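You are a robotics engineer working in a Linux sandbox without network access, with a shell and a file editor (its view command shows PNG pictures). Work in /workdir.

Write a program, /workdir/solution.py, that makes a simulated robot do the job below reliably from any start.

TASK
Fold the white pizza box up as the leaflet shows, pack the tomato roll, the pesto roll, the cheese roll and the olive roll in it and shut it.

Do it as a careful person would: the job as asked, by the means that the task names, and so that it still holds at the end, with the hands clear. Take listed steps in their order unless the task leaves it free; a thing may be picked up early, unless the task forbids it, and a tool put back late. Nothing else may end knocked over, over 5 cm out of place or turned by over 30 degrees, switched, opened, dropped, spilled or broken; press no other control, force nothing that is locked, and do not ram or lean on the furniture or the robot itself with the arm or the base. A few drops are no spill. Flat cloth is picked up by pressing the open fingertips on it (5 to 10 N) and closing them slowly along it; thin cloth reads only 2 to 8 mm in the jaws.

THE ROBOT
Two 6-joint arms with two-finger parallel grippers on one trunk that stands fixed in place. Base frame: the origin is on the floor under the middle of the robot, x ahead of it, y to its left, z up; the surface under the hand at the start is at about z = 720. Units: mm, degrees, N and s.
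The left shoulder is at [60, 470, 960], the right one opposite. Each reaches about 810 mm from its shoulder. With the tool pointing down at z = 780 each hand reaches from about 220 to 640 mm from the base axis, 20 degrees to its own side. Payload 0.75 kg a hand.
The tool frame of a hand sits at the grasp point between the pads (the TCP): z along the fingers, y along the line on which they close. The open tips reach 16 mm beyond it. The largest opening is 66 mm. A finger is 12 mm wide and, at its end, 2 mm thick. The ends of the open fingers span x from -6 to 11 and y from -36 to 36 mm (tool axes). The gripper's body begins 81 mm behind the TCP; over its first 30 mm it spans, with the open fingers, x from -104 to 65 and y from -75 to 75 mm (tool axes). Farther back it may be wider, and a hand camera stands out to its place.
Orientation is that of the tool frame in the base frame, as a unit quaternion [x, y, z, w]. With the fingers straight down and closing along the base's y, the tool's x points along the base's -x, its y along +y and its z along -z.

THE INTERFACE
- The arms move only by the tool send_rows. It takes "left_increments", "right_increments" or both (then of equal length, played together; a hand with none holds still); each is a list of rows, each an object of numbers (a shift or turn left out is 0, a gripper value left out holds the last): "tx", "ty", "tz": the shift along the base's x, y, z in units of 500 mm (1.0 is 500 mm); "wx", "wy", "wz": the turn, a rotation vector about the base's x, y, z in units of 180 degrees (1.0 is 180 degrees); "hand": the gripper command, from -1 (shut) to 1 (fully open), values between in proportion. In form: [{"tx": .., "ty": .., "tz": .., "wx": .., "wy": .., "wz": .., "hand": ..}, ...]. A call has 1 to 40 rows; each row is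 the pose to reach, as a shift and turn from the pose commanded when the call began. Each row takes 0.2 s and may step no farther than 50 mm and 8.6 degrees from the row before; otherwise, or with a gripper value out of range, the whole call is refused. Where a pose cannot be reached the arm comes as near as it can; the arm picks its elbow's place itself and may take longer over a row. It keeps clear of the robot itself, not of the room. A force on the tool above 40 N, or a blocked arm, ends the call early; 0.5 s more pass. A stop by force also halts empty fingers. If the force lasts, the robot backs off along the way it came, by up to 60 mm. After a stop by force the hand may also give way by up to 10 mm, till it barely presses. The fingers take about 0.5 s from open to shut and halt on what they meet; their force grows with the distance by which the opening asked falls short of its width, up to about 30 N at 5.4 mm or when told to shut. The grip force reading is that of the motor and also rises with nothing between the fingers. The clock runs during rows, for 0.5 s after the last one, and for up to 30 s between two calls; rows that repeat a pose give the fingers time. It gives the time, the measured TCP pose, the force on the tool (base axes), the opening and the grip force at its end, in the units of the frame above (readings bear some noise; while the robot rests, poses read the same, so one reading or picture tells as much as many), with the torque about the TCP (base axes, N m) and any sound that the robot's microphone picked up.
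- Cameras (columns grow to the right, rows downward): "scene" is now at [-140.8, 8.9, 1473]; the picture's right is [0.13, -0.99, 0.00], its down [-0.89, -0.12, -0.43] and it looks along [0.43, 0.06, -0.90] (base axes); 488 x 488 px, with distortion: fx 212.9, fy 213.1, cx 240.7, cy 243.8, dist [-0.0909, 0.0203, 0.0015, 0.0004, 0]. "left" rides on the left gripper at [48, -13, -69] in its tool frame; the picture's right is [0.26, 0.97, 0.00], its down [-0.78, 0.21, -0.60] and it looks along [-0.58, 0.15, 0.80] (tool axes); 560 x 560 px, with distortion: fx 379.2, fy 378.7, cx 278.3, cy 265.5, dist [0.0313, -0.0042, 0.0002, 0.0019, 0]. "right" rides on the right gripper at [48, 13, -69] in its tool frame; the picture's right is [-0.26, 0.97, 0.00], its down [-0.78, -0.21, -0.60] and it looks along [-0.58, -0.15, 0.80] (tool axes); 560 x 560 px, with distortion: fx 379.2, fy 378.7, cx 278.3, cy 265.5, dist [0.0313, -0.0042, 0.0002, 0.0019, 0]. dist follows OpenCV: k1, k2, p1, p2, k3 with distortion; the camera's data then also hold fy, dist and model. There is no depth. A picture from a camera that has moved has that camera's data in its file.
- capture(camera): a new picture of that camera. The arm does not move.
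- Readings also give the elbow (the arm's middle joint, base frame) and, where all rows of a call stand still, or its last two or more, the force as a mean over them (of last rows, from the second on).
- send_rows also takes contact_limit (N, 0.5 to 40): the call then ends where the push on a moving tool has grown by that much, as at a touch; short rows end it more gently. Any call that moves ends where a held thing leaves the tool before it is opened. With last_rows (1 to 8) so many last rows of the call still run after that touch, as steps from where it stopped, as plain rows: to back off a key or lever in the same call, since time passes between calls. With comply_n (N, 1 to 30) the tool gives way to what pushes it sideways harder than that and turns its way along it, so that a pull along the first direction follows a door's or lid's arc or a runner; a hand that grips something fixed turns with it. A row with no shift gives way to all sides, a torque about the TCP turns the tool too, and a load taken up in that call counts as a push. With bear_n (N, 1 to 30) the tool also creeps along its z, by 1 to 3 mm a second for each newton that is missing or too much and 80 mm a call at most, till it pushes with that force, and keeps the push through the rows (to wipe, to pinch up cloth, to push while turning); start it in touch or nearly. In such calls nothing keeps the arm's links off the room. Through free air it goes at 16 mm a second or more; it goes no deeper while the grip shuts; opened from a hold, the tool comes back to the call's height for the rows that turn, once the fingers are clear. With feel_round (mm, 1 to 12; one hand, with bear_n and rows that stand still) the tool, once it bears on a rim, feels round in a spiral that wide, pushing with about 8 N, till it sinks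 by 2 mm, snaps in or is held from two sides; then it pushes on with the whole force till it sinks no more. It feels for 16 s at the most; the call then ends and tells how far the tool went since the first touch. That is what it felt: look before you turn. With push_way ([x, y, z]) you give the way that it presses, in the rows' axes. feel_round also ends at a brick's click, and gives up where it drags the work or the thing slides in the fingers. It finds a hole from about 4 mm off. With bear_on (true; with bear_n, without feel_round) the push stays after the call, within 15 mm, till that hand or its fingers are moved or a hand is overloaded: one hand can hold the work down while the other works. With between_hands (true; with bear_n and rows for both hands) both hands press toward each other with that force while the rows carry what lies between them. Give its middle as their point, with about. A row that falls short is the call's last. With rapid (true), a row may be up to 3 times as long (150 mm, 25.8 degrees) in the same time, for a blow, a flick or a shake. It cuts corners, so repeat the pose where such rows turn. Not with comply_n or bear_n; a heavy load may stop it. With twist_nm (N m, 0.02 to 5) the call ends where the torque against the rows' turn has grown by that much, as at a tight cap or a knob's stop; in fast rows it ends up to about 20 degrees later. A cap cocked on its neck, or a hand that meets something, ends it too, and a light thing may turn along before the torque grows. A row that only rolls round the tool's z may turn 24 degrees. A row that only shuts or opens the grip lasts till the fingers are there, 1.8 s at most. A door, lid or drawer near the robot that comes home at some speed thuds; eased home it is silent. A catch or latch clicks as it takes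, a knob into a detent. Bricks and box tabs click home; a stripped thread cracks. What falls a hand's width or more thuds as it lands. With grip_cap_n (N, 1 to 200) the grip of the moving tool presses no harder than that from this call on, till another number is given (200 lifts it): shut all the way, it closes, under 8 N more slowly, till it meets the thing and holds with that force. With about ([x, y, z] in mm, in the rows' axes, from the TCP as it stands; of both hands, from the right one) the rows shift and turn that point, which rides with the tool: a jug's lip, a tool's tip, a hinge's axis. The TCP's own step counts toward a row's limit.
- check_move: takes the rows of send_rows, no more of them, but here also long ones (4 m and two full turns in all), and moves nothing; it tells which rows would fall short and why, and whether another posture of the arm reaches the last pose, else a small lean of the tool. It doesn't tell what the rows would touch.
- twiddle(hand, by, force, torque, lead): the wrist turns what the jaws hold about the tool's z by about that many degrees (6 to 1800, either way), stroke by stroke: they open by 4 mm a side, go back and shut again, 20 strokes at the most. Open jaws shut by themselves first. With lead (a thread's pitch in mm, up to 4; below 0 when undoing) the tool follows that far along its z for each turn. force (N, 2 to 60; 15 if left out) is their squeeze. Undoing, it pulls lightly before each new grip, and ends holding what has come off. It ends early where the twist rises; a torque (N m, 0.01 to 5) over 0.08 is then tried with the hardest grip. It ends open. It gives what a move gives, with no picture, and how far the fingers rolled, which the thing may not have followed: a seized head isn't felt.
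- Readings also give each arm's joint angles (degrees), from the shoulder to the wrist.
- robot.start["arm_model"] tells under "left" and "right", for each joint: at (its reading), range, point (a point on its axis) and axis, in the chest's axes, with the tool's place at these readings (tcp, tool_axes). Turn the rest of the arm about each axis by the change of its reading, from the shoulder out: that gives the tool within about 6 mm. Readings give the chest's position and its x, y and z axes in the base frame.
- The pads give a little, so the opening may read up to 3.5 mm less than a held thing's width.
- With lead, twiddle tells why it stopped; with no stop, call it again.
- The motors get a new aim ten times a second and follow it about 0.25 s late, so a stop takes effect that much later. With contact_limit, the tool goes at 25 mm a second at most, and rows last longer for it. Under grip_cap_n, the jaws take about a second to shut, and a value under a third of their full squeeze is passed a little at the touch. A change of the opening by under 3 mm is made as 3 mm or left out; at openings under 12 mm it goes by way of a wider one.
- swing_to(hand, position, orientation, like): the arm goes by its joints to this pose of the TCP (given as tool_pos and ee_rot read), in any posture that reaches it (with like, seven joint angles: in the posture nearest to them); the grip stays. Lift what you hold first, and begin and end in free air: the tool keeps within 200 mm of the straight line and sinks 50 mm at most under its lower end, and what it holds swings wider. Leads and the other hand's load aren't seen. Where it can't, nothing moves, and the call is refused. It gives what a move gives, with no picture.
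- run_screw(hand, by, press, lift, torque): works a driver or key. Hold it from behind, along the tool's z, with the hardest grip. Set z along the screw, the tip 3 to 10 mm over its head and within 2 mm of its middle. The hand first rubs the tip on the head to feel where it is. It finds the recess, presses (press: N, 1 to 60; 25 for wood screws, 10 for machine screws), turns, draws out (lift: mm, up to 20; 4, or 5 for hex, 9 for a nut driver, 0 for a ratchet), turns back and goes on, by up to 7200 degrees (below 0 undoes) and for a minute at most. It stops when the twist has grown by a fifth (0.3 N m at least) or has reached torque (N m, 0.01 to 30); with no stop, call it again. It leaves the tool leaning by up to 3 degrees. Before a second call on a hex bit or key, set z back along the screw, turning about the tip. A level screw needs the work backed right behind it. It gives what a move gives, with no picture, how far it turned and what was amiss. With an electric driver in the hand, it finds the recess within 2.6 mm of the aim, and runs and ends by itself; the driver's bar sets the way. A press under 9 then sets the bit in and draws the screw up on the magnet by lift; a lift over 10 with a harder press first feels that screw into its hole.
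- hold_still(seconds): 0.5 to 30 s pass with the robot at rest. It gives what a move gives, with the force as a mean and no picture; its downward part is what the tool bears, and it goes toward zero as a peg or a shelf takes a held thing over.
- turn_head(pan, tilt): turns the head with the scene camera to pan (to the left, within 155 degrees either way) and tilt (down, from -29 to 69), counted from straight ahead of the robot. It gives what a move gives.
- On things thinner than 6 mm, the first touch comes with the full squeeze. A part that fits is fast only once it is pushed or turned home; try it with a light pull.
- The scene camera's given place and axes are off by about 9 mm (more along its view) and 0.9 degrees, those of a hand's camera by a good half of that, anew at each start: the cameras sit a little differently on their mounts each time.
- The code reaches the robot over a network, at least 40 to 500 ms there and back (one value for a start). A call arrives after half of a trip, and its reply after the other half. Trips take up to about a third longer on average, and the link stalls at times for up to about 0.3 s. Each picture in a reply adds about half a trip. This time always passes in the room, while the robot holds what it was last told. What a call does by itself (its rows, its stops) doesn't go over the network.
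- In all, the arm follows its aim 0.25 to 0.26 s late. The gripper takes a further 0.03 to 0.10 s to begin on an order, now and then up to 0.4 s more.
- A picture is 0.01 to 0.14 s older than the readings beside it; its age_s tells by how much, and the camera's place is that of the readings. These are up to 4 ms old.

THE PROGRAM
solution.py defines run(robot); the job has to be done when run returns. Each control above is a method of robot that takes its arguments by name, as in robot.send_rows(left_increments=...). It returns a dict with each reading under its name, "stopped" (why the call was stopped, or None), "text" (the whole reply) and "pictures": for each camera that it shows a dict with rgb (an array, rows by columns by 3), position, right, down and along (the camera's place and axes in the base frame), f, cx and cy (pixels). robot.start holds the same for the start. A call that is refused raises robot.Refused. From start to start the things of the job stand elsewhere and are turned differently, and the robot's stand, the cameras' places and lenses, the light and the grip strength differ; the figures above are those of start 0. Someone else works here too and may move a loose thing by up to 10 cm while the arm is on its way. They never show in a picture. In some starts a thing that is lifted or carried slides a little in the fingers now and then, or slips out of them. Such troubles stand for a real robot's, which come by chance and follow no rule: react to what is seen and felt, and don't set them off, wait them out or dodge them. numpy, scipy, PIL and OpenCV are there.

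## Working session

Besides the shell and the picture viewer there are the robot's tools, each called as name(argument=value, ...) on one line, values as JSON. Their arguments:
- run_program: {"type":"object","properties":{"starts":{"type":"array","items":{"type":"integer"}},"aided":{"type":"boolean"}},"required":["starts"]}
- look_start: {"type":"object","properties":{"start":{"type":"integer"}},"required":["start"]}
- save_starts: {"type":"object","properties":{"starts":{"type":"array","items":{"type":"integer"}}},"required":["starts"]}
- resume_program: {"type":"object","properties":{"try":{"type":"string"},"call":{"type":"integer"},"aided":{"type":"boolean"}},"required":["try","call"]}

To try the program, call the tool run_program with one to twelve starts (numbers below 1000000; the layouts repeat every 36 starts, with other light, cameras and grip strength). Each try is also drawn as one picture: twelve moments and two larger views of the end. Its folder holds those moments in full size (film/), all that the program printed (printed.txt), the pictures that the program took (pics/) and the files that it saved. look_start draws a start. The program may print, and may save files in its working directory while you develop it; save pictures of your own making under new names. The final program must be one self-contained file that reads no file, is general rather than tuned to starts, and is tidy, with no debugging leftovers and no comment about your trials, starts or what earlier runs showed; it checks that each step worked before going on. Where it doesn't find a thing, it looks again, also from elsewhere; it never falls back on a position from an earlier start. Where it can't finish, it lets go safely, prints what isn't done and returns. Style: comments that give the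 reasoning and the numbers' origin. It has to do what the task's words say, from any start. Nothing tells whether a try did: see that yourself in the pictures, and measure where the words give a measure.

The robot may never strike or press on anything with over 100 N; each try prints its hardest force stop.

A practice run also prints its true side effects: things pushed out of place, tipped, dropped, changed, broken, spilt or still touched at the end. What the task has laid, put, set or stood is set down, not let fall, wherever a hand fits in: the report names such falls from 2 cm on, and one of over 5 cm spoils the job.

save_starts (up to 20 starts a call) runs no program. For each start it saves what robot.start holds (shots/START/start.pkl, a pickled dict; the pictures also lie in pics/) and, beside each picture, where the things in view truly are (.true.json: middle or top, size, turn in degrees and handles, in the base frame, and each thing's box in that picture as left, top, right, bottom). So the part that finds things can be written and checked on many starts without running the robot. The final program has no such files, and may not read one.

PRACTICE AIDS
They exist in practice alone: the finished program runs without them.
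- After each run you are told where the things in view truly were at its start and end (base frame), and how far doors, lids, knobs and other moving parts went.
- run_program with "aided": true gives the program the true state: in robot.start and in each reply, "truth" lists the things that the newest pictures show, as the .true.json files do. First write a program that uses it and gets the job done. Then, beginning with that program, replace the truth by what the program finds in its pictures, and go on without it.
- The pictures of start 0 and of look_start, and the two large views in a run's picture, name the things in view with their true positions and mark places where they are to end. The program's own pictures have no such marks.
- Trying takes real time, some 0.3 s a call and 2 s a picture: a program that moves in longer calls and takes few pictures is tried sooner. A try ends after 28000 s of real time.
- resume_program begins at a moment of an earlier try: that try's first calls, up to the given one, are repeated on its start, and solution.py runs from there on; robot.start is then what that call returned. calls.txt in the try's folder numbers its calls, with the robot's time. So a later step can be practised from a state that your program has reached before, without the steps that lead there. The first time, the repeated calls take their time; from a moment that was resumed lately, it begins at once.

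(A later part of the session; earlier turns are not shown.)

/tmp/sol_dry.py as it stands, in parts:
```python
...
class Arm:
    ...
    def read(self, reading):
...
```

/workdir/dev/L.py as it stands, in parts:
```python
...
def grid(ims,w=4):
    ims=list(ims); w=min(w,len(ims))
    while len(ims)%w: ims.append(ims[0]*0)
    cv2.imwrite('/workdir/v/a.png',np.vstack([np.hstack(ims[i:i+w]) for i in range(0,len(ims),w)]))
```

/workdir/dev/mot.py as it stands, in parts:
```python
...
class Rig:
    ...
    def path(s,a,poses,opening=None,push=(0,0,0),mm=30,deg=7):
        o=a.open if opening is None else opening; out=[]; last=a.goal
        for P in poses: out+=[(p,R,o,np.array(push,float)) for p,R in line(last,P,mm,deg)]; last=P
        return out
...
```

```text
== put_board_back ck587 t1369 
END [418.0, 30.0] y0 BW88 NBE90

start 127: the program ran to its end; ended at 749 s after 355 calls; force stops 7, the hardest at 40 N; side effects: roll board was pushed out of place; picture: runs/111_start127/film.png
truly, at the start (base frame, mm): white pizza box middle [538.0, 346.0, 721.0], turned 5.0 degrees; tomato roll middle [553.0, -86.0, 742.0], turned -78.0 degrees; white pizza box inside top [538.0, 348.0, 723.0], turned 5.0 degrees; pesto roll middle [535.0, 2.0, 742.0], turned 2.0 degrees; cheese roll middle [459.0, -105.0, 742.0], turned 82.0 degrees; olive roll middle [441.0, -17.0, 742.0], turned 162.0 degrees; white pizza box left side middle [414.0, 336.0, 721.0], turned to 0.0 degrees (shut 90.0, open 0.0); white pizza box left front ear middle [424.0, 216.0, 721.0], turned to -0.0 degrees (shut 90.0, open 0.0); white pizza box front wall middle [548.0, 226.0, 721.0], turned to -0.0 degrees (shut 90.0, open 0.0); white pizza box wall top middle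 [550.0, 198.0, 721.0], turned to -0.0 degrees (shut 90.0, open 0.0); white pizza box left back ear middle [405.0, 455.0, 721.0], turned to 0.0 degrees (shut 90.0, open 0.0); white pizza box back wall middle [529.0, 465.0, 721.0], turned to -0.0 degrees (shut 90.0, open 0.0); white pizza box inner wall middle [553.0, 169.0, 721.0], turned to -0.0 degrees (shut 90.0, open 0.0); white pizza box right side middle [663.0, 356.0, 721.0], turned to 0.0 degrees (shut 90.0, open 0.0); white pizza box right front ear middle [672.0, 236.0, 721.0], turned to -0.0 degrees (shut 90.0, open 0.0); white pizza box right back ear middle [653.0, 475.0, 721.0], turned to 0.0 degrees (shut 90.0, open 0.0)
truly, at the end (base frame, mm): white pizza box middle [406.0, 74.0, 722.0], turned -4.0 degrees; tomato roll middle [484.0, -310.0, 742.0], turned -80.0 degrees; white pizza box inside top [406.0, 75.0, 723.0], turned -4.0 degrees; pesto roll middle [469.0, -222.0, 742.0], turned -1.0 degrees; cheese roll middle [390.0, -326.0, 742.0], turned 80.0 degrees; olive roll middle [375.0, -238.0, 742.0], turned 159.0 degrees; white pizza box lid flap middle [431.0, 417.0, 722.0], turned to 0.0 degrees (shut 90.0, open 0.0); white pizza box left lid wing middle [309.0, 319.0, 722.0], turned to 0.0 degrees (shut 90.0, open 0.0); white pizza box lid middle [423.0, 307.0, 721.0], turned to 0.0 degrees (shut 90.0, open 0.0); serving board middle [429.0, -274.0, 726.0], turned -80.0 degrees; white pizza box right lid wing middle [537.0, 303.0, 722.0], turned to 0.0 degrees (shut 90.0, open 0.0); white pizza box left back ear middle [330.0, 171.0, 756.0], turned to 87.3 degrees (shut 90.0, open 0.0); white pizza box back wall middle [415.0, 193.0, 721.0], turned to -0.0 degrees (shut 90.0, open 0.0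); white pizza box right back ear middle [493.0, 159.0, 755.0], turned to 87.9 degrees (shut 90.0, open 0.0)
truly, parts that move: white pizza box left side turns from 90 (shut) to 0 (open) degrees: 0 at the start, 0 to 140.8 on the way, 66.3 at the end; white pizza box left front ear turns from 90 (shut) to 0 (open) degrees: -0 at the start, -8.6 to 156.8 on the way, 93.1 at the end; white pizza box front wall turns from 90 (shut) to 0 (open) degrees: -0 at the start, -1.9 to 118.3 on the way, 68.2 at the end; white pizza box wall top turns from 90 (shut) to 0 (open) degrees: -0 at the start, -0.2 to 17.5 on the way, 4.6 at the end; white pizza box left back ear turns from 90 (shut) to 0 (open) degrees: 0 at the start, -8.3 to 155.6 on the way, 87.3 at the end; white pizza box back wall turns from 90 (shut) to 0 (open) degrees: -0 at the start, -0.5 to 0.3 on the way, -0 at the end; white pizza box inner wall turns from 90 (shut) to 0 (open) degrees: -0 at the start, -0.1 to 35.4 on the way, 16 at the end; white pizza box right side turns from 90 (shut) to 0 (open) degrees: 0 at the start, 0 to 147.9 on the way, 71.2 at the end
 survey_box survey_board 20cal [-0.1  0.  -0.3 -0.8  2.  -3.3] [534.3 349.2   5.1]; 35cal [ 1.1  0.6 -0.4 -2.4  0.2 -1.3] [534.4 346.3   5.7]; edge 330.0;
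== get_ready ck37 t66 
 39board [494. -54. -78.] [497.0, -51.0]; 41board [492. -53. -77.] [497.0, -51.0]; drag_board(F26) 55board [ 428. -278.  -80.] [429.0, -274.0];
== make_room ck56 t98 
 58lookl [-4  3  0]; drag_box(F20) 69lookl [-4  2  1]; drag_box(F20) 80lookl [-4  2  0]; nip(F36 max11) 96lookl [-3  2  0] FS11/11; sweep(F28 max148) 113lookl [-3  3  0] FS88/88 FFE-13/-12 FBE-13/-12; drag_box(F24) 126lookl [-4  2  0];  ! 137 ['fold', 'nip'] stopped in row 17 (left hand): the force on the tool passed  []
 nip(F31 max12) 142lookl [-4  3  1] NS11/12; drag_box(F23) 153lookl [-4  3  1];  ! 164 ['fold', 'sweep'] stopped in row 30 (left hand): the force on the tool passed  []
 sweep(F21 max141) 170lookl [-5  3  1] NS83/82 NFE-9/-1 NBE-1/-1;
== raise_sides ck172 t344 
 carry_by_side(F24) 182lookl [-5  2  0]; bend(F15 max154) 199lookl [-6  3  0] NFE86/87; bend(F15 max156) 210lookl [-4  3  1] NBE89/87; bend(F16 max150) 229lookl [-4  2  0] FFE87/88; bend(F21 max155) 241lookl [-4  2  0] FBE89/88;
== turn_in_ears ck243 t515 
  ! 254 ['fold', 'nip'] stopped in row 17 (left hand): the force on the tool passed  []
 nip(F34 max6) 259lookl [0 2 0] IW4/6; nip(F34 max35) 275lookl [0 2 0] IW12/14;
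== start_inner_wall ck275 t572 
 carry_by_side(F30) 285lookl [-3  2  0]; 293lookr [-2 -2  1];  ! 308 ['roll_front', 'trace'] stopped in row 12 (right hand): the force on the tool passed []
  ! 312 ['roll_front', 'trace'] stopped in row 11 (right hand): the force on the tool passed []
  ! 316 ['roll_front', 'trace'] stopped in row 11 (right hand): the force on the tool passed []
  ! 318 ['lock_front', 'roll_front'] stopped in row 4 (right hand): the force on the tool passed  []
 roll_front(F33) seat_front(F26) survey_box survey_box
FAILED 355 GiveUp('the box is not to be seen') ['lock_front:1588', 'press_front:1572', 'land:1110', 'hover:1103', 'g:1902', 'look:1080'] [406.0, 74.0] y-4 FBE88 NBE87

start 129: the program ran to its end; ended at 1052 s after 506 calls; force stops 8, the hardest at 56 N; side effects: roll board was pushed out of place; picture: runs/111_start129/film.png
truly, at the start (base frame, mm): white pizza box middle [533.0, 305.0, 721.0], turned -2.0 degrees; tomato roll middle [514.0, 36.0, 742.0], turned 7.0 degrees; white pizza box inside top [533.0, 307.0, 723.0], turned -2.0 degrees; pesto roll middle [425.0, 25.0, 742.0], turned 87.0 degrees; cheese roll middle [525.0, -59.0, 742.0], turned 167.0 degrees; olive roll middle [436.0, -70.0, 742.0], turned -113.0 degrees; serving board middle [475.0, -17.0, 726.0], turned 7.0 degrees; white pizza box left side middle [409.0, 309.0, 721.0], turned to 0.0 degrees (shut 90.0, open 0.0); white pizza box left front ear middle [405.0, 189.0, 721.0], turned to -0.0 degrees (shut 90.0, open 0.0); white pizza box inner wall middle [528.0, 128.0, 721.0], turned to -0.0 degrees (shut 90.0, open 0.0); white pizza box left back ear middle [412.0, 428.0, 721.0], turned to 0.0 degrees (shut 90.0, open 0.0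); white pizza box wall top middle [529.0, 157.0, 721.0], turned to -0.0 degrees (shut 90.0, open 0.0); white pizza box front wall middle [530.0, 185.0, 721.0], turned to -0.0 degrees (shut 90.0, open 0.0); white pizza box back wall middle [537.0, 425.0, 721.0], turned to -0.0 degrees (shut 90.0, open 0.0); white pizza box left lid wing middle [426.0, 546.0, 721.0], turned to 0.0 degrees (shut 90.0, open 0.0); white pizza box right side middle [658.0, 302.0, 721.0], turned to 0.0 degrees (shut 90.0, open 0.0)
truly, at the end (base frame, mm): white pizza box middle [410.0, 115.0, 722.0], turned 0.0 degrees; tomato roll middle [475.0, -214.0, 742.0], turned 8.0 degrees; white pizza box inside top [410.0, 117.0, 723.0], turned 0.0 degrees; pesto roll middle [386.0, -227.0, 742.0], turned 88.0 degrees; cheese roll middle [488.0, -309.0, 742.0], turned 168.0 degrees; olive roll middle [399.0, -322.0, 742.0], turned -112.0 degrees; white pizza box left front ear middle [335.0, 19.0, 752.0], turned to 80.1 degrees (shut 90.0, open 0.0); white pizza box left side middle [306.0, 114.0, 747.0], turned to 79.1 degrees (shut 90.0, open 0.0); white pizza box inner wall middle [411.0, -38.0, 763.0], turned to 38.3 degrees (shut 90.0, open 0.0); white pizza box front wall middle [410.0, -4.0, 728.0], turned to 13.8 degrees (shut 90.0, open 0.0); white pizza box wall top middle [411.0, -31.0, 736.0], turned to 28.5 degrees (shut 90.0, open 0.0); white pizza box left back ear middle [333.0, 206.0, 752.0], turned to 88.3 degrees (shut 90.0, open 0.0); white pizza box right front ear middle [481.0, 24.0, 748.0], turned to 87.4 degrees (shut 90.0, open 0.0); white pizza box right side middle [509.0, 116.0, 747.0], turned to 88.6 degrees (shut 90.0, open 0.0); white pizza box back wall middle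 [409.0, 235.0, 721.0], turned to -0.0 degrees (shut 90.0, open 0.0); white pizza box right back ear middle [480.0, 207.0, 748.0], turned to 87.7 degrees (shut 90.0, open 0.0)
truly, parts that move: white pizza box left side turns from 90 (shut) to 0 (open) degrees: 0 at the start, 0 to 137.1 on the way, 79.1 at the end; white pizza box left front ear turns from 90 (shut) to 0 (open) degrees: -0 at the start, -6 to 153.6 on the way, 80.1 at the end; white pizza box inner wall turns from 90 (shut) to 0 (open) degrees: -0 at the start, -0.1 to 123.1 on the way, 38.3 at the end; white pizza box left back ear turns from 90 (shut) to 0 (open) degrees: 0 at the start, -5.7 to 158.6 on the way, 88.3 at the end; white pizza box wall top turns from 90 (shut) to 0 (open) degrees: -0 at the start, -0.1 to 74.4 on the way, 28.5 at the end; white pizza box front wall turns from 90 (shut) to 0 (open) degrees: -0 at the start, -2.3 to 92.7 on the way, 13.8 at the end; white pizza box back wall turns from 90 (shut) to 0 (open) degrees: -0 at the start, -0.7 to 0.3 on the way, -0 at the end; white pizza box left lid wing turns from 90 (shut) to 0 (open) degrees: 0 at the start, 0 to 0 on the way, 0 at the end
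96lookl [-6  3  0] NS13/14; drag_box(F21) 207lookl [-7  2  0];  ! 218 ['fold', 'sweep'] stopped in row 29 (left hand): the force on the tool passed  []
 sweep(F29 max137) 225lookl [-11   8   0] NS83/79 NFE13/-1 NBE-1/-1;
== raise_sides ck227 t467 
 carry_by_side(F25) 237lookl [-7  2  0]; bend(F16 max154) 254lookl [-9  3  0] NFE87/87; bend(F20 max159) 265lookl [-6  3  0] NBE89/88; bend(F22 max149) 284lookl [-7  3 -1] FFE88/88; bend(F21 max154) 296lookl [-8  5  0] FBE89/88;
== turn_in_ears ck298 t644 
 nip(F35 max29) 314lookl [-7  3  0] IW8/10; nip(F33 max42) 330lookl [-6  1  0] IW16/19;
== start_inner_wall ck330 t705 
 carry_by_side(F30) 340lookl [-7  2  0]; 348lookr [-6  0  0];  ! 363 ['roll_front', 'trace'] stopped in row 5 (right hand): the held thing left the tool; []
  ! 364 ['roll_front', 'trace'] stopped in row 10 (right hand): the held thing left the tool []
  ! 366 ['lock_front', 'roll_front'] stopped in row 3 (right hand): the held thing left the tool; []
  ! 367 ['lock_front', 'roll_front'] stopped in row 1 (right hand): the held thing left the tool; []
  ! 369 ['lock_front', 'roll_front'] stopped in row 3 (right hand): the held thing left the tool; []
  ! 371 ['lock_front', 'roll_front'] stopped in row 3 (right hand): the held thing left the tool; []
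 roll_front(F40) seat_front(F30) 391lookr [ -8 -11   0]; 395lookr [-8  3  0]; 399lookr [-8  3  0];  ! 401 ['lock_front', 'pinch'] stopped in row 5 (right hand): the force on the tool passed  []
  ! 407 ['seat_front', 'rock'] stopped in row 4 (right hand): the force on the tool passed  []
  ! 409 ['seat_front', 'rock'] stopped in row 5 (right hand): the force on the tool passed  []
  ! 411 ['seat_front', 'rock'] stopped in row 5 (right hand): the force on the tool passed  []
  ! 414 ['seat_front', 'rock'] stopped in row 4 (right hand): the force on the tool passed  []
  ! 416 ['seat_front', 'rock'] stopped in row 6 (right hand): the force on the tool passed  []
  ! 418 ['seat_front', 'rock'] stopped in row 6 (right hand): the force on the tool passed  []
 seat_front(F26) 427lookr [ -8 -11   0]; survey_box 441lookr [-10   2  -1]; 445lookr [-9  2  0]; seat_front(F35) 482lookr [-8 -5  0];
== lock_front ck482 t1000 
 486lookr [ 4 10  1]; survey_box 506lookl [-10   4   0];
FAILED 506 GiveUp('the right hand cannot reach [404.  28. 770.]') ['raise_back:1629', 'fold:1320', 'slide:1175', 'carry_by_front:1240', 'take_front:1233', 'choose:331'] [410.0, 115.0] y0 FW14 WT28 IW38 FS89 FFE87 FBE88 NS79 NFE80 NBE88

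start 142: the program ran to its end; ended at 1318 s after 633 calls; force stops 2, the hardest at 40 N; side effects: none; picture: runs/111_start142/film.png
truly, at the start (base frame, mm): white pizza box middle [529.0, 293.0, 721.0], turned 11.0 degrees; tomato roll middle [447.0, -93.0, 742.0], turned 135.0 degrees; white pizza box inside top [529.0, 294.0, 723.0], turned 11.0 degrees; pesto roll middle [511.0, -157.0, 742.0], turned -145.0 degrees; cheese roll middle [516.0, -26.0, 742.0], turned -65.0 degrees; olive roll middle [579.0, -90.0, 742.0], turned 15.0 degrees; serving board middle [513.0, -91.0, 726.0], turned 135.0 degrees; white pizza box left front ear middle [431.0, 150.0, 721.0], turned to -0.0 degrees (shut 90.0, open 0.0); white pizza box left side middle [407.0, 268.0, 721.0], turned to 0.0 degrees (shut 90.0, open 0.0); white pizza box inner wall middle [565.0, 119.0, 721.0], turned to -0.0 degrees (shut 90.0, open 0.0); white pizza box wall top middle [559.0, 147.0, 721.0], turned to -0.0 degrees (shut 90.0, open 0.0); white pizza box front wall middle [553.0, 175.0, 721.0], turned to -0.0 degrees (shut 90.0, open 0.0); white pizza box left back ear middle [384.0, 385.0, 721.0], turned to 0.0 degrees (shut 90.0, open 0.0)
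truly, at the end (base frame, mm): white pizza box middle [439.0, 185.0, 721.0], turned -1.0 degrees; white pizza box back wall middle [442.0, 280.0, 747.0], turned to 87.6 degrees (shut 90.0, open 0.0); white pizza box lid middle [439.0, 192.0, 769.0], turned to 94.5 degrees (shut 90.0, open 0.0); white pizza box left lid wing middle [344.0, 192.0, 749.0], turned to 88.0 degrees (shut 90.0, open 0.0); white pizza box left side middle [340.0, 187.0, 747.0], turned to 89.6 degrees (shut 90.0, open 0.0); white pizza box right lid wing middle [534.0, 187.0, 749.0], turned to 88.0 degrees (shut 90.0, open 0.0); white pizza box right side middle [538.0, 182.0, 747.0], turned to 89.6 degrees (shut 90.0, open 0.0)
truly, parts that move: white pizza box left front ear turns from 90 (shut) to 0 (open) degrees: -0 at the start, -12 to 154.4 on the way, 89.6 at the end; white pizza box left side turns from 90 (shut) to 0 (open) degrees: 0 at the start, 0 to 141.7 on the way, 89.6 at the end; white pizza box inner wall turns from 90 (shut) to 0 (open) degrees: -0 at the start, -0 to 109.3 on the way, 92 at the end; white pizza box wall top turns from 90 (shut) to 0 (open) degrees: -0 at the start, -0.2 to 96.9 on the way, 87.2 at the end; white pizza box front wall turns from 90 (shut) to 0 (open) degrees: -0 at the start, -2.5 to 91.4 on the way, 89.4 at the end; white pizza box left back ear turns from 90 (shut) to 0 (open) degrees: 0 at the start, -12.1 to 157.7 on the way, 89.5 at the end; white pizza box left lid wing turns from 90 (shut) to 0 (open) degrees: 0 at the start, 0 to 151.7 on the way, 88 at the end; white pizza box lid turns from 90 (shut) to 0 (open) degrees: 0 at the start, -3.5 to 94.6 on the way, 94.5 at the end
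16; drag_box(F22) 126lookl [-1 -1  0]; drag_box(F24) 137lookl [-1 -2  0]; nip(F34 max9) 153lookl [-1 -1  0] NS9/9;  ! 164 ['fold', 'nip'] stopped in row 17 (left hand): the force on the tool passed  []
 nip(F32 max15) 169lookl [-2 -2  1] NS15/15; drag_box(F23) 180lookl [-1 -2  0]; carry_by_side(F23) 190lookl [-1 -1  0];  ! 201 ['fold', 'sweep'] stopped in row 29 (left hand): the force on the tool passed  []
 sweep(F35 max142) 208lookl [-2  0  0] NS84/84 NFE-6/-1 NBE-1/-1;
== raise_sides ck210 t416 
 carry_by_side(F25) 220lookl [-1 -2  0]; bend(F20 max154) 237lookl [-3  0  0] NFE88/88; bend(F20 max158) 248lookl [-2  0  0] NBE89/88; bend(F15 max149) 267lookl [-2 -1  0] FFE88/88; bend(F20 max154) 279lookl [-1 -1  0] FBE89/88;
== turn_in_ears ck281 t591 
 nip(F34 max28) 297lookl [-3 -1  0] IW7/9; nip(F34 max39) 313lookl [-3  0  0] IW14/17;
== start_inner_wall ck313 t647 
 carry_by_side(F31) 323lookl [-3 -2  0]; 331lookr [ 1 -2  0];  ! 346 ['roll_front', 'trace'] stopped in row 7 (right hand): the held thing left the tool; []
  ! 348 ['lock_front', 'roll_front'] stopped in row 3 (right hand): the held thing left the tool; []
 roll_front(F30)  ! 361 ['seat_front', 'rock']  ['heard: click, click']
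 seat_front(F32) 379lookl [-3 -1  0];
== lock_front ck379 t778 
 nip(F31 max7) 395lookl [-2  0  0] LF6/nan; nip(F33 max38) 411lookl [ 0 -1  0] LF15/nan; 418lookl [-1  0  0]; lift_lid(F17 max0) 428lookl [-1 -1  0] BW29/27 L1/nan LF15/nan;
== raise_back ck428 t883 
 431lookl [-2 -1  0]; bend(F24 max148) 444lookl [-3  0  0] FWG86/nan BW28/nan; 447lookl [-1  0  0]; bend(F28 max152) 459lookl [-1  0  0] NWG89/nan BW27/nan; 462lookl [-2  0  0]; 464lookl [-2  1  0] LF4/4 BW27/nan; bend(F28 max129) 475lookl [-4  1  0] LF78/nan;
== fold_lid_flaps ck479 t1020 
 481lookr [-3 -1  0]; 484board [ 434. -298.  -46.] [435.0, -297.0]; move_roll(F29) 500lookr [-3  0  0]; 503board [ 434. -298.  -46.] [435.0, -297.0]; move_roll(F30) 519lookr [-3 -1  0]; 522board [ 435. -300.  -45.] [435.0, -297.0]; move_roll(F31) 538lookr [-3 -1  0]; 541board [ 434. -298.  -46.] [435.0, -297.0]; move_roll(F28) 557lookr [-3  0  0];
== pack ck558 t1158 
 560lookl [-2 -1  1] BW27/26 L-0/1 LF81/nan; close_lid(F32) 603lookl [-2 -1  0] L91/94 BW88/nan LF90/86;
== shut ck603 t1260 
 drag_box(F24) 614lookl [-2  3  0]; 617board [ 426. -300.   44.] [435.0, -297.0]; drag_board(F30) 631board [527. -91. 135.] [528.0, -87.0];
== put_board_back ck631 t1313 
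END [439.0, 185.0] y-1 BW88 L94 FS90 FWG88 FBE90 NS90 NWG88 NBE90

start 120: the program ran to its end; ended at 899 s after 456 calls; force stops 3, the hardest at 50 N; side effects: roll board was pushed out of place; pizza box front is still touched; pizza box inner is still touched; picture: runs/111_start120/film.png
truly, at the start (base frame, mm): white pizza box middle [446.0, 328.0, 721.0], turned 4.0 degrees; tomato roll middle [420.0, -83.0, 742.0], turned -173.0 degrees; white pizza box inside top [446.0, 330.0, 723.0], turned 4.0 degrees; pesto roll middle [509.0, -72.0, 742.0], turned -93.0 degrees; cheese roll middle [408.0, 12.0, 742.0], turned -13.0 degrees; olive roll middle [498.0, 23.0, 742.0], turned 67.0 degrees; white pizza box left side middle [321.0, 320.0, 721.0], turned to 0.0 degrees (shut 90.0, open 0.0); white pizza box left front ear middle [329.0, 200.0, 721.0], turned to -0.0 degrees (shut 90.0, open 0.0); white pizza box front wall middle [453.0, 209.0, 721.0], turned to -0.0 degrees (shut 90.0, open 0.0); white pizza box left back ear middle [314.0, 439.0, 721.0], turned to 0.0 degrees (shut 90.0, open 0.0); white pizza box back wall middle [438.0, 448.0, 721.0], turned to -0.0 degrees (shut 90.0, open 0.0); white pizza box wall top middle [455.0, 180.0, 721.0], turned to -0.0 degrees (shut 90.0, open 0.0); white pizza box inner wall middle [457.0, 152.0, 721.0], turned to -0.0 degrees (shut 90.0, open 0.0); white pizza box right side middle [570.0, 336.0, 721.0], turned to 0.0 degrees (shut 90.0, open 0.0); white pizza box right front ear middle [578.0, 217.0, 721.0], turned to -0.0 degrees (shut 90.0, open 0.0); white pizza box right back ear middle [562.0, 455.0, 721.0], turned to 0.0 degrees (shut 90.0, open 0.0)
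truly, at the end (base frame, mm): white pizza box middle [388.0, 26.0, 725.0], turned 0.0 degrees; tomato roll middle [367.0, -319.0, 742.0], turned -173.0 degrees; white pizza box inside top [388.0, 27.0, 726.0], turned 0.0 degrees; pesto roll middle [457.0, -308.0, 742.0], turned -93.0 degrees; cheese roll middle [356.0, -224.0, 742.0], turned -13.0 degrees; olive roll middle [445.0, -213.0, 742.0], turned 67.0 degrees; white pizza box wall top middle [387.0, -65.0, 776.0], turned to 89.5 degrees (shut 90.0, open 0.0); white pizza box inner wall middle [387.0, -62.0, 751.0], turned to 91.1 degrees (shut 90.0, open 0.0); white pizza box front wall middle [387.0, -69.0, 751.0], turned to 89.5 degrees (shut 90.0, open 0.0); white pizza box left front ear middle [317.0, -66.0, 748.0], turned to 89.6 degrees (shut 90.0, open 0.0); white pizza box right side middle [486.0, 26.0, 754.0], turned to 89.7 degrees (shut 90.0, open 0.0); white pizza box left side middle [288.0, 25.0, 747.0], turned to 89.2 degrees (shut 90.0, open 0.0); white pizza box right back ear middle [457.0, 117.0, 753.0], turned to 90.0 degrees (shut 90.0, open 0.0); white pizza box left back ear middle [316.0, 116.0, 748.0], turned to 90.0 degrees (shut 90.0, open 0.0); serving board middle [406.0, -266.0, 726.0], turned -173.0 degrees; white pizza box back wall middle [387.0, 140.0, 740.0], turned to 36.9 degrees (shut 90.0, open 0.0)
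truly, parts that move: white pizza box left side turns from 90 (shut) to 0 (open) degrees: 0 at the start, 0 to 141.2 on the way, 89.2 at the end; white pizza box left front ear turns from 90 (shut) to 0 (open) degrees: -0 at the start, -10.8 to 153.7 on the way, 89.6 at the end; white pizza box front wall turns from 90 (shut) to 0 (open) degrees: -0 at the start, -2.9 to 92.6 on the way, 89.5 at the end; white pizza box left back ear turns from 90 (shut) to 0 (open) degrees: 0 at the start, -11.1 to 157.6 on the way, 90 at the end; white pizza box back wall turns from 90 (shut) to 0 (open) degrees: -0 at the start, -0.8 to 36.9 on the way, 36.9 at the end; white pizza box wall top turns from 90 (shut) to 0 (open) degrees: -0 at the start, -0.2 to 97.3 on the way, 89.5 at the end; white pizza box inner wall turns from 90 (shut) to 0 (open) degrees: -0 at the start, -0 to 109.7 on the way, 91.1 at the end; white pizza box right side turns from 90 (shut) to 0 (open) degrees: 0 at the start, 0 to 149.6 on the way, 89.7 at the end
rd [453. -36.   6.] [459.0, -30.0]; 41board [454. -34.   6.] [459.0, -30.0]; drag_board(F30) 55board [ 399. -271.    6.] [406.0, -266.0];
== make_room ck56 t94 
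 58lookl [-1 -2  0]; drag_box(F19) 69lookl [-2 -2  0]; drag_box(F23) 80lookl [-2 -2  0]; nip(F33 max6) 96lookl [-2 -2  0] FS0/0; nip(F32 max6) 112lookl [-1 -3  0] FS5/5; nip(F31 max38) 128lookl [-2 -2  0] FS17/17; drag_box(F19) 139lookl [-2 -2  0]; sweep(F27 max150) 156lookl [-2 -3  0] FS89/89 FFE-18/-16 FBE-16/-16; carry_by_side(F25) 168lookl [-2 -2  0]; nip(F34 max10) 184lookl [-2 -3  0] NS9/10;  ! 197 ['fold', 'nip'] stopped in row 2 (left hand): the force on the tool passed i []
 nip(F38 max43) 200lookl [-1 -2  0] NS19/19; carry_by_side(F26) 210lookl [-2 -2  0];  ! 221 ['fold', 'sweep'] stopped in row 28 (left hand): the force on the tool passed  []
 sweep(F21 max141) 227lookl [-2  0 -1] NS84/84 NFE-9/-1 NBE-1/-1;
== raise_sides ck229 t435 
 carry_by_side(F24) 239lookl [-2 -2  0]; bend(F18 max154) 256lookl [-2 -2  0] NFE88/88; bend(F18 max158) 267lookl [-1 -2  0] NBE88/87; bend(F24 max151) 286lookl [-2 -2  0] FFE88/88; bend(F24 max154) 298lookl [-1 -1  0] FBE88/88;
== turn_in_ears ck300 t602 
 nip(F33 max28) 316lookl [-3 -2  0] IW8/10; nip(F33 max40) 332lookl [-3 -2  0] IW14/17;
== start_inner_wall ck332 t656 
 carry_by_side(F25) 342lookl [-3 -2  0]; 350lookr [-3 -3  0];  ! 365 ['roll_front', 'trace'] stopped in row 14 (right hand): the held thing left the tool []
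  ! 367 ['lock_front', 'roll_front'] stopped in row 2 (right hand): the held thing left the tool; []
 roll_front(F33)  ! 379 ['seat_front', 'rock']  ['heard: click, click']
 seat_front(F32) 397lookl [-3 -1  0];
== lock_front ck397 t778 
 nip(F33 max10) 413lookl [-2 -1  0] LF9/nan;  ! 426 ['fold', 'nip'] stopped in row 2 (left hand): the force on the tool passed i []
 nip(F36 max45) 429lookl [-1 -1  0] LF20/nan; 436lookl [-2  0  0]; lift_lid(F31 max0)  ! 447 ['move_to', 'travel'] stopped in row 16 (left hand): the arm was blocked; the comm []
  ! 449 ['move_to', 'travel'] stopped in row 4 (left hand): the arm was blocked; the comma []
  ! 451 ['move_to', 'travel'] stopped in row 5 (left hand): the arm was blocked; the comma []
 453lookl [  1 -25  -2] BW67/nan L1/11 LF-9/18;
== raise_back ck453 t892 
 456lookl [-5 -3  0];
FAILED 456 GiveUp('the left hand cannot reach [515. 225. 982.]') ['fold_lid_flaps:1644', 'fold:1321', 'wing:1635', 'g:1902', 'bend:1433', 'choose:331'] [388.0, 26.0] y0 FW90 WT90 IW91 FS90 FFE90 FBE90 NS89 NFE90 NBE90

start 113: the program ran to its end; ended at 1424 s after 634 calls; force stops 2, the hardest at 48 N; side effects: none; picture: runs/111_start113/film.png
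truly, at the start (base frame, mm): white pizza box middle [475.0, 231.0, 721.0], turned -15.0 degrees; tomato roll middle [432.0, -131.0, 742.0], turned 129.0 degrees; white pizza box inside top [476.0, 233.0, 723.0], turned -15.0 degrees; pesto roll middle [489.0, -200.0, 742.0], turned -151.0 degrees; cheese roll middle [506.0, -70.0, 742.0], turned -71.0 degrees; olive roll middle [563.0, -139.0, 742.0], turned 9.0 degrees; white pizza box left side middle [355.0, 263.0, 721.0], turned to 0.0 degrees (shut 90.0, open 0.0); white pizza box left front ear middle [324.0, 147.0, 721.0], turned to -0.0 degrees (shut 90.0, open 0.0); serving board middle [497.0, -135.0, 726.0], turned 129.0 degrees; white pizza box front wall middle [444.0, 115.0, 721.0], turned to -0.0 degrees (shut 90.0, open 0.0); white pizza box wall top middle [437.0, 87.0, 721.0], turned to -0.0 degrees (shut 90.0, open 0.0); white pizza box inner wall middle [430.0, 60.0, 721.0], turned to -0.0 degrees (shut 90.0, open 0.0); white pizza box left back ear middle [386.0, 378.0, 721.0], turned to 0.0 degrees (shut 90.0, open 0.0); white pizza box back wall middle [506.0, 347.0, 721.0], turned to -0.0 degrees (shut 90.0, open 0.0); white pizza box right side middle [596.0, 199.0, 721.0], turned to 0.0 degrees (shut 90.0, open 0.0); white pizza box right front ear middle [565.0, 83.0, 721.0], turned to -0.0 degrees (shut 90.0, open 0.0)
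truly, at the end (base frame, mm): white pizza box back wall middle [448.0, 229.0, 747.0], turned to 87.6 degrees (shut 90.0, open 0.0); white pizza box left lid wing middle [329.0, 175.0, 749.0], turned to 88.0 degrees (shut 90.0, open 0.0); white pizza box left side middle [323.0, 172.0, 747.0], turned to 89.7 degrees (shut 90.0, open 0.0); white pizza box lid middle [419.0, 146.0, 769.0], turned to 94.5 degrees (shut 90.0, open 0.0)
truly, parts that move: white pizza box left side turns from 90 (shut) to 0 (open) degrees: 0 at the start, 0 to 141.1 on the way, 89.7 at the end; white pizza box left front ear turns from 90 (shut) to 0 (open) degrees: -0 at the start, -10.6 to 154.8 on the way, 89.6 at the end; white pizza box front wall turns from 90 (shut) to 0 (open) degrees: -0 at the start, -3 to 91.2 on the way, 89.5 at the end; white pizza box wall top turns from 90 (shut) to 0 (open) degrees: -0 at the start, -0.1 to 97 on the way, 86.4 at the end; white pizza box inner wall turns from 90 (shut) to 0 (open) degrees: -0 at the start, -0 to 109.7 on the way, 92.8 at the end; white pizza box left back ear turns from 90 (shut) to 0 (open) degrees: 0 at the start, -10.9 to 157.2 on the way, 89.5 at the end; white pizza box back wall turns from 90 (shut) to 0 (open) degrees: -0 at the start, -0.7 to 90.5 on the way, 87.6 at the end; white pizza box right side turns from 90 (shut) to 0 (open) degrees: 0 at the start, 0 to 150 on the way, 89.9 at the end
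9 ['fold', 'nip'] stopped in row 2 (left hand): the force on the tool passed i []
 nip(F38 max42) 162lookl [ 4 -3  0] NS18/19; carry_by_side(F26) 172lookl [ 4 -2  0];  ! 183 ['fold', 'sweep'] stopped in row 28 (left hand): the force on the tool passed  []
 sweep(F28 max141) 189lookl [ 3 -1 -1] NS84/84 NFE-1/-1 NBE-2/-1;
== raise_sides ck191 t424 
 carry_by_side(F25) 201lookl [ 5 -2  0]; bend(F15 max155) 218lookl [ 4 -1  0] NFE88/89; bend(F21 max157) 229lookl [ 4 -3 -1] NBE88/87; bend(F24 max149) 248lookl [ 4 -2 -1] FFE88/88; bend(F20 max157) 260lookl [ 4 -2  0] FBE89/89;
== turn_in_ears ck262 t610 
 nip(F34 max3) 278lookl [ 4 -2 -1] IW1/3; nip(F35 max32) 294lookl [ 5 -3 -1] IW9/12; carry_by_side(F21) 304lookl [ 3 -3 -1]; nip(F34 max44) 320lookl [ 6 -3  0] IW16/20;
== start_inner_wall ck320 t724 
 carry_by_side(F28) 330lookl [ 4 -2  0]; 338lookr [ 4 -2  0];  ! 353 ['roll_front', 'trace'] stopped in row 11 (right hand): the held thing left the tool []
 roll_front(F30)  ! 367 ['seat_front', 'rock']  ['heard: click, click']
 seat_front(F30) 384lookl [ 3 -2  0];
== lock_front ck384 t861 
 nip(F35 max33) 400lookl [ 2 -2 -1] LF12/nan; 407lookl [ 1 -3 -1]; lift_lid(F27 max0) 417lookl [ 3 -2  0] BW36/36 L-0/nan LF12/nan;
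== raise_back ck417 t943 
 420lookl [ 2 -2 -1];  ! 421 ['move_to', 'travel']  ['left hand out of reach, approached as far as the arm can: ro']
  ! 422 ['move_to', 'rise']  ['left hand out of reach, approached as far as the arm can: ro']
 bend(F24 max152) 434lookl [ 4 -2  0] FWG88/nan BW35/nan; 437lookl [ 2 -3 -1]; bend(F29 max152) 448lookl [ 1 -3 -1] NWG90/nan BW35/34; 451lookl [ 2 -3  0]; 453lookl [ 3 -1  0] LF4/6 BW33/nan; bend(F26 max130) 464lookl [-1  0 -1] LF79/76;
== fold_lid_flaps ck468 t1089 
 470lookr [ 3 -2 -1]; 473board [ 402. -298.  -50.] [403.0, -295.0]; move_roll(F30) 489lookr [ 3 -1 -1]; 492board [ 403. -297.  -52.] [403.0, -295.0]; move_roll(F29) 508lookr [ 3 -1 -1]; 511board [ 403. -297.  -52.] [403.0, -295.0]; move_roll(F30) 527lookr [ 3 -2 -1]; 530board [ 404. -299.  -52.] [403.0, -295.0]; move_roll(F29) 546lookr [ 4 -1 -1];
== pack ck547 t1235 
 550lookl [ 0 -5 -1] BW33/33 L-1/nan LF76/nan; close_lid(F19) 593lookl [ 3 -4 -1] L93/92 BW89/nan LF90/88;
== shut ck593 t1347 
 drag_box(F26) 604lookl [7 2 0]; drag_box(F26) 615lookl [ 3 -2 -1]; 618board [ 402. -298.  -50.] [403.0, -295.0]; drag_board(F35) 632board [ 504. -137.  -53.] [502.0, -131.0];
== put_board_back ck632 t1418 
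END [417.0, 139.0] y-19 BW88 L94 FBE90 NS90 NWG88 NBE90

start 137: the program ran to its end; ended at 1454 s after 691 calls; force stops 2, the hardest at 45 N; side effects: none; picture: runs/111_start137/film.png
truly, at the start (base frame, mm): white pizza box middle [485.0, 336.0, 721.0], turned -21.0 degrees; tomato roll middle [574.0, -86.0, 742.0], turned -32.0 degrees; white pizza box inside top [486.0, 337.0, 723.0], turned -21.0 degrees; pesto roll middle [498.0, -38.0, 742.0], turned 48.0 degrees; cheese roll middle [524.0, -167.0, 742.0], turned 128.0 degrees; olive roll middle [447.0, -120.0, 742.0], turned -152.0 degrees; white pizza box left front ear middle [326.0, 269.0, 721.0], turned to -0.0 degrees (shut 90.0, open 0.0); white pizza box wall top middle [431.0, 197.0, 721.0], turned to -0.0 degrees (shut 90.0, open 0.0); white pizza box inner wall middle [421.0, 171.0, 721.0], turned to -0.0 degrees (shut 90.0, open 0.0); white pizza box front wall middle [442.0, 224.0, 721.0], turned to -0.0 degrees (shut 90.0, open 0.0); white pizza box left side middle [369.0, 381.0, 721.0], turned to 0.0 degrees (shut 90.0, open 0.0); serving board middle [511.0, -103.0, 726.0], turned -32.0 degrees; white pizza box right front ear middle [558.0, 179.0, 721.0], turned to -0.0 degrees (shut 90.0, open 0.0); white pizza box right side middle [601.0, 290.0, 721.0], turned to 0.0 degrees (shut 90.0, open 0.0); white pizza box left back ear middle [412.0, 492.0, 721.0], turned to 0.0 degrees (shut 90.0, open 0.0); white pizza box back wall middle [528.0, 447.0, 721.0], turned to -0.0 degrees (shut 90.0, open 0.0)
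truly, at the end (base frame, mm): white pizza box middle [424.0, 165.0, 721.0], turned -2.0 degrees; white pizza box back wall middle [426.0, 260.0, 747.0], turned to 87.6 degrees (shut 90.0, open 0.0); white pizza box lid middle [424.0, 172.0, 769.0], turned to 94.5 degrees (shut 90.0, open 0.0); white pizza box left lid wing middle [329.0, 171.0, 749.0], turned to 88.0 degrees (shut 90.0, open 0.0); white pizza box left side middle [325.0, 167.0, 747.0], turned to 89.6 degrees (shut 90.0, open 0.0); white pizza box right lid wing middle [519.0, 166.0, 749.0], turned to 88.0 degrees (shut 90.0, open 0.0)
truly, parts that move: white pizza box left front ear turns from 90 (shut) to 0 (open) degrees: -0 at the start, -11.5 to 156.1 on the way, 89.6 at the end; white pizza box wall top turns from 90 (shut) to 0 (open) degrees: -0 at the start, -0.5 to 97 on the way, 85.9 at the end; white pizza box inner wall turns from 90 (shut) to 0 (open) degrees: -0 at the start, -0 to 109.2 on the way, 93.3 at the end; white pizza box front wall turns from 90 (shut) to 0 (open) degrees: -0 at the start, -2 to 92.4 on the way, 89.5 at the end; white pizza box left side turns from 90 (shut) to 0 (open) degrees: 0 at the start, 0 to 141.5 on the way, 89.6 at the end; white pizza box right front ear turns from 90 (shut) to 0 (open) degrees: -0 at the start, -29 to 152.5 on the way, 89.6 at the end; white pizza box right side turns from 90 (shut) to 0 (open) degrees: 0 at the start, 0 to 148.4 on the way, 89.6 at the end; white pizza box left back ear turns from 90 (shut) to 0 (open) degrees: 0 at the start, -11.7 to 157.8 on the way, 89.5 at the end
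0 max148) 155lookl [4 0 0] FS89/88 FFE-13/-13 FBE-14/-14; carry_by_side(F31) 168lookl [ 3 -1  0]; nip(F31 max8) 184lookl [ 3 -1 -1] NS8/8; nip(F36 max40) 200lookl [ 3 -2  0] NS18/18; carry_by_side(F26) 210lookl [ 3 -1  0];  ! 221 ['fold', 'sweep'] stopped in row 29 (left hand): the force on the tool passed  []
 sweep(F32 max142) 227lookl [3 0 0] NS84/84 NFE-1/-1 NBE-2/-1;
== raise_sides ck229 t466 
 carry_by_side(F24) 239lookl [ 2 -1  0]; bend(F22 max156) 256lookl [ 3 -1  0] NFE87/87; bend(F22 max158) 267lookl [ 3 -1 -1] NBE90/88; bend(F20 max152) 286lookl [ 3  0 -1] FFE88/88; bend(F20 max156) 298lookl [3 0 0] FBE89/88;
== turn_in_ears ck300 t642 
 nip(F33 max2) 316lookl [ 3 -1 -1] IW-2/-0; nip(F33 max26) 332lookl [ 3 -1  0] IW2/6; carry_by_side(F21) 342lookl [ 2 -1  0]; nip(F32 max32) 358lookl [ 3 -1  0] IW8/12; nip(F30 max43) 374lookl [2 0 0] IW14/19;
== start_inner_wall ck374 t776 
 carry_by_side(F23) 384lookl [ 2 -1  0]; 392lookr [ 4 -2  0];  ! 408 ['lock_front', 'roll_front'] stopped in row 2 (right hand): the held thing left the tool; []
 roll_front(F33)  ! 420 ['seat_front', 'rock']  ['heard: click, click']
 seat_front(F26) 438lookl [1 0 0];
== lock_front ck438 t906 
 nip(F30 max8) 454lookl [ 1 -1  0] LF7/nan;  ! 467 ['fold', 'nip'] stopped in row 2 (left hand): the force on the tool passed i []
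 nip(F34 max42) 470lookl [1 4 0] LF14/nan; 477lookl [ 0 -1 -1]; lift_lid(F24 max0) 487lookl [ 2 -1 -1] BW34/34 L-0/nan LF15/nan;
== raise_back ck487 t1012 
 490lookl [ 0 -1  0]; bend(F25 max150) 502lookl [3 2 0] FWG87/nan BW34/nan; 505lookl [ 0 -1 -1]; bend(F28 max154) 516lookl [-1 -1 -1] NWG90/nan BW34/34; 519lookl [ 0 -1  0]; 521lookl [1 1 0] LF-0/1 BW33/nan; bend(F26 max129) 532lookl [-1  1 -1] LF78/76;
== fold_lid_flaps ck536 t1151 
 538lookr [ 2 -3  0]; 541board [ 399. -298.  -32.] [401.0, -295.0]; move_roll(F32) 557lookr [ 2 -3  0]; 560board [ 400. -298.  -32.] [401.0, -295.0]; move_roll(F29) 576lookr [ 2 -2  0]; 579board [ 400. -297.  -30.] [401.0, -295.0]; move_roll(F31) 595lookr [ 2 -3  0]; 598board [ 401. -297.  -30.] [401.0, -295.0]; move_roll(F27) 614lookr [ 2 -3  0];
== pack ck615 t1289 
 618lookl [-1 -5 -1] BW33/34 L-1/nan LF78/nan; close_lid(F20) 661lookl [ 1 -1 -1] L90/92 BW89/nan LF90/88;
== shut ck661 t1396 
 drag_box(F24) 672lookl [ 2 -1  0]; 675board [ 401. -296.  -30.] [401.0, -295.0]; drag_board(F32) 689board [ 513. -106.  -34.] [513.0, -101.0];
== put_board_back ck689 t1449 
END [424.0, 165.0] y-2 BW88 L94 FWG88 FBE90 NS90 NWG88 NBE90
```

```bash
cd /workdir; cat dev/tr6.py; cat dev/L.py; python3 dev/tr6.py 111:120 436 453 'back wall' 'lid' 'lid flap' | cut -c1-220; echo; python3 dev/tr6.py 111:1034 376 386 'back wall' 'lid' 'lid flap' | cut -c1-220
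```

```text
exec(open('/workdir/dev/L.py').read())
run,a,b=sys.argv[1],int(sys.argv[2]),int(sys.argv[3])
CK={int(f.split('_')[-1][:-4]):f for f in glob.glob(rdir(run)+'/ck_*.pkl')}
def ck(n): return pickle.load(open(CK[max([k for k in CK if k<=n] or [min(CK)])],'rb'))
S={v:k for k,v in TRUE.items()}
for n,k,f,stack,r,T in calls(run):
    if a<=n<=b and k!='capture':
        o=[]; c=ck(n); spot=c['box'][0]
        for side in ('left','right'):
            arm=Arm.__new__(Arm); arm.side=side; arm.errors=c[side]['errors']; arm.read(r); o+=[((arm.tip()-place(spot,[0,0,0]))@rz(spot[2])).round(),(np.array(r[side+'_contact_force'])@rz(spot[2])).round(),f'g{arm.gap:.0f}']
        print(n,[x for x in stack if x not in('send','play','go')][-1],*o,T.get('',[0,'??',0])[1][:2],T.get('',[0,0,0])[2],*[''.join(w[0] for w in S.get(k,k).split()).upper()+f'{t[0]:.0f}' for k,t in T.items() if t[0] is not None and k in sys.argv[4:]],'CLICK'*r['text'].count('click'))
import glob,pickle,sys,os
for _f in sorted(glob.glob('/workdir/src/*.py')): exec(compile(open(_f).read(),_f,'exec'))
np.set_printoptions(precision=1,suppress=True,linewidth=200)
TRUE={'near side':'left side','far side':'right side','near front ear':'left front ear','far front ear':'right front ear','near back ear':'left back ear','far back ear':'right back ear','near wing':'left lid wing','far wing':'right lid wing'}
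def rdir(r): 
    a,_,b=r.partition(':'); return sorted(glob.glob(f'/workdir/runs/{a}_start{b or "*"}'))[0]
def views(r):
    V=pickle.load(open(rdir(r)+'/views.pkl','rb'))
    for d in V:
        if d['pic']['rgb'].ndim<3: d['pic']['rgb']=cv2.imdecode(d['pic']['rgb'],1)[...,::-1]
    return V
def calls(r): return pickle.load(open(rdir(r)+'/calls.pkl','rb'))
class A: pass
def view_of(d):
    a=A(); a.side,a.q,a.errors=d['side'],d['q'],d['errors']; return View(d['pic'],a)
def draw(v,box=None,size=420,tag='',found=None):
    im=v.rgb[...,::-1].astype(np.uint8).copy()
    if box is not None:
        for p in v.pixels(v.box_edges(box)[0]):
            if abs(p).max()<2000: cv2.circle(im,tuple(p.round().astype(int).tolist()),1,(0,0,255),-1)
    if found is not None:
        for p in found: cv2.circle(im,tuple(p.round().astype(int).tolist()),2,(0,200,0),-1)
    im=cv2.resize(im,(size,size),interpolation=cv2.INTER_AREA); cv2.putText(im,str(tag),(3,20),0,.6,(0,255,0),2); return im
def grid(ims,w=4):
    ims=list(ims); w=min(w,len(ims))
    while len(ims)%w: ims.append(ims[0]*0)
    cv2.imwrite('/workdir/v/a.png',np.vstack([np.hstack(ims[i:i+w]) for i in range(0,len(ims),w)]))
437 travel [  0. 371.  75.] [3. 0. 5.] g0 [ -0. -94.  34.] [20. 23. -7.] g8 [422.0, 46.0] 0.0 LF21 L0 
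439 lift_lid [  3. 372.   7.] [-9. -1.  7.] g0 [ -0. -94.  34.] [20. 24. -7.] g8 [422.0, 46.0] 0.0 LF21 L0 
440 lift_lid [  3. 358.   6.] [ 11.   6. -10.] g0 [  1. -96.  33.] [18. 19. -6.] g8 [423.0, 45.0] 0.0 LF21 L0 
441 lift_lid [  3.  68. 230.] [-11.   7.   2.] g0 [  1. -96.  34.] [19. 19. -7.] g8 [423.0, 45.0] 0.0 LF22 L12 
442 lift_lid [  2.  61. 229.] [-12.   8.   1.] g0 [  1. -96.  34.] [17. 21. -6.] g8 [423.0, 45.0] 0.0 LF22 L11 
443 wait [  2.  60. 229.] [-11.   7.   1.] g0 [  1. -96.  34.] [18. 21. -7.] g8 [423.0, 45.0] 0.0 LF22 L10 
444 lift_lid [  2. 227. 233.] [14. -2. -4.] g0 [  1. -96.  34.] [18. 20. -7.] g8 [423.0, 45.0] 0.0 LF22 L2 
445 travel [-112.   -7.  193.] [-10.  18.  -3.] g66 [  0. -94.  36.] [16. 18. -6.] g9 [419.0, 47.0] 3.0 LF22 L23 
447 travel [-13. 150. 196.] [-12.  10.  -3.] g66 [ -2. -91.  40.] [-15. -16.   1.] g10 [436.0, 50.0] -8.0 LF13 L11 
448 rise [-14. 149. 225.] [  1.  -2. -13.] g66 [ -2. -90.  41.] [-8. -9.  1.] g10 [435.0, 53.0] -8.0 LF12 L9 
449 travel [ -2. 172. 214.] [-10.   8.  -6.] g66 [ -9. -84.  42.] [-13. -16.  -0.] g10 [436.0, 57.0] -13.0 LF12 L12 
450 rise [ -3. 171. 253.] [ 0.  1. -8.] g66 [ -8. -84.  43.] [ -7. -10.   0.] g8 [424.0, 57.0] -5.0 LF16 L11 
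451 travel [  9. 195. 233.] [-8.  8. -4.] g66 [-14. -83.  43.] [-0. -1. -0.] g9 [423.0, 57.0] -8.0 LF31 L16 
452 rise [ 10. 192. 270.] [ 1.  0. -7.] g66 [-14. -83.  43.] [ 1.  3. -1.] g8 [420.0, 57.0] -6.0 LF18 L11 

377 travel [ -0. 375.  73.] [4. 0. 4.] g0 [  1. -93.  34.] [16. 19. -6.] g8 [421.0, 39.0] -1.0 LF14 L0 
379 lift_lid [  2. 375.   3.] [-12.  -2.   8.] g0 [  1. -93.  34.] [16. 19. -6.] g8 [421.0, 39.0] -1.0 LF14 L0 
380 lift_lid [  3. 362.   4.] [ 12.   7. -10.] g0 [  2. -94.  34.] [15. 17. -6.] g8 [422.0, 38.0] -1.0 LF14 L0 
381 lift_lid [  2.  72. 230.] [-13.   9.   2.] g0 [  3. -95.  34.] [16. 18. -6.] g8 [422.0, 38.0] -1.0 LF16 L14 
382 lift_lid [  1.  63. 230.] [-13.  10.   1.] g0 [  3. -95.  34.] [15. 18. -7.] g8 [422.0, 38.0] -1.0 LF16 L13 
383 wait [  1.  63. 230.] [-14.   9.   0.] g0 [  3. -95.  34.] [16. 17. -7.] g8 [422.0, 38.0] -1.0 LF16 L12 
384 lift_lid [  2. 231. 236.] [15. -2. -3.] g0 [  3. -95.  34.] [16. 17. -6.] g8 [422.0, 38.0] -1.0 LF16 L4 
385 travel [-118.   -4.  192.] [-11.  18.  -3.] g66 [  3. -95.  34.] [16. 18. -6.] g8 [422.0, 38.0] -1.0 BW34 
```

```bash
cd /workdir && python3 - <<'E'
exec(open('/workdir/dev/L.py').read())
fs=[f for f in sorted(glob.glob('runs/110_start1034/pics/*_left.png')) if 375<=int(os.path.basename(f)[:3])<=425]
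print([os.path.basename(f)[:3] for f in fs])
ims=[]
for f in fs[:8]:
    im=cv2.resize(cv2.imread(f),(260,260),interpolation=cv2.INTER_AREA); cv2.putText(im,os.path.basename(f)[:3],(3,20),0,.6,(0,255,0),2); ims.append(im)
grid(ims)
E
sed -n 376,412p runs/110_start1034/calls.txt | awk '{printf "%s:%s:%s ", $1,$2,substr($4,1,4)}'
```

```text
['414', '416']
376:765.7:send 377:769.9:send 378:772.5:hold 379:773.4:send 380:775.5:send 381:778.4:send 382:778.6:capt 383:783.4:send 384:783.6:capt 385:785.5:send 386:787.0:send 387:788.7:send 388:791.4:send 389:791.6:capt 390:797.8:send 391:798.0:capt 392:799.9:send 393:801.4:send 394:810.1:send 395:811.0:send 396:817.6:hold 397:820.9:send 398:824.2:send 399:824.4:capt 400:831.2:send 401:832.5:send 402:834.0:send 403:835.3:send 404:836.9:send 405:838.2:send 406:838.4:capt 407:842.7:send 408:842.9:capt 409:848.1:send 410:849.4:send 411:851.1:send 412:855.0:send 
```

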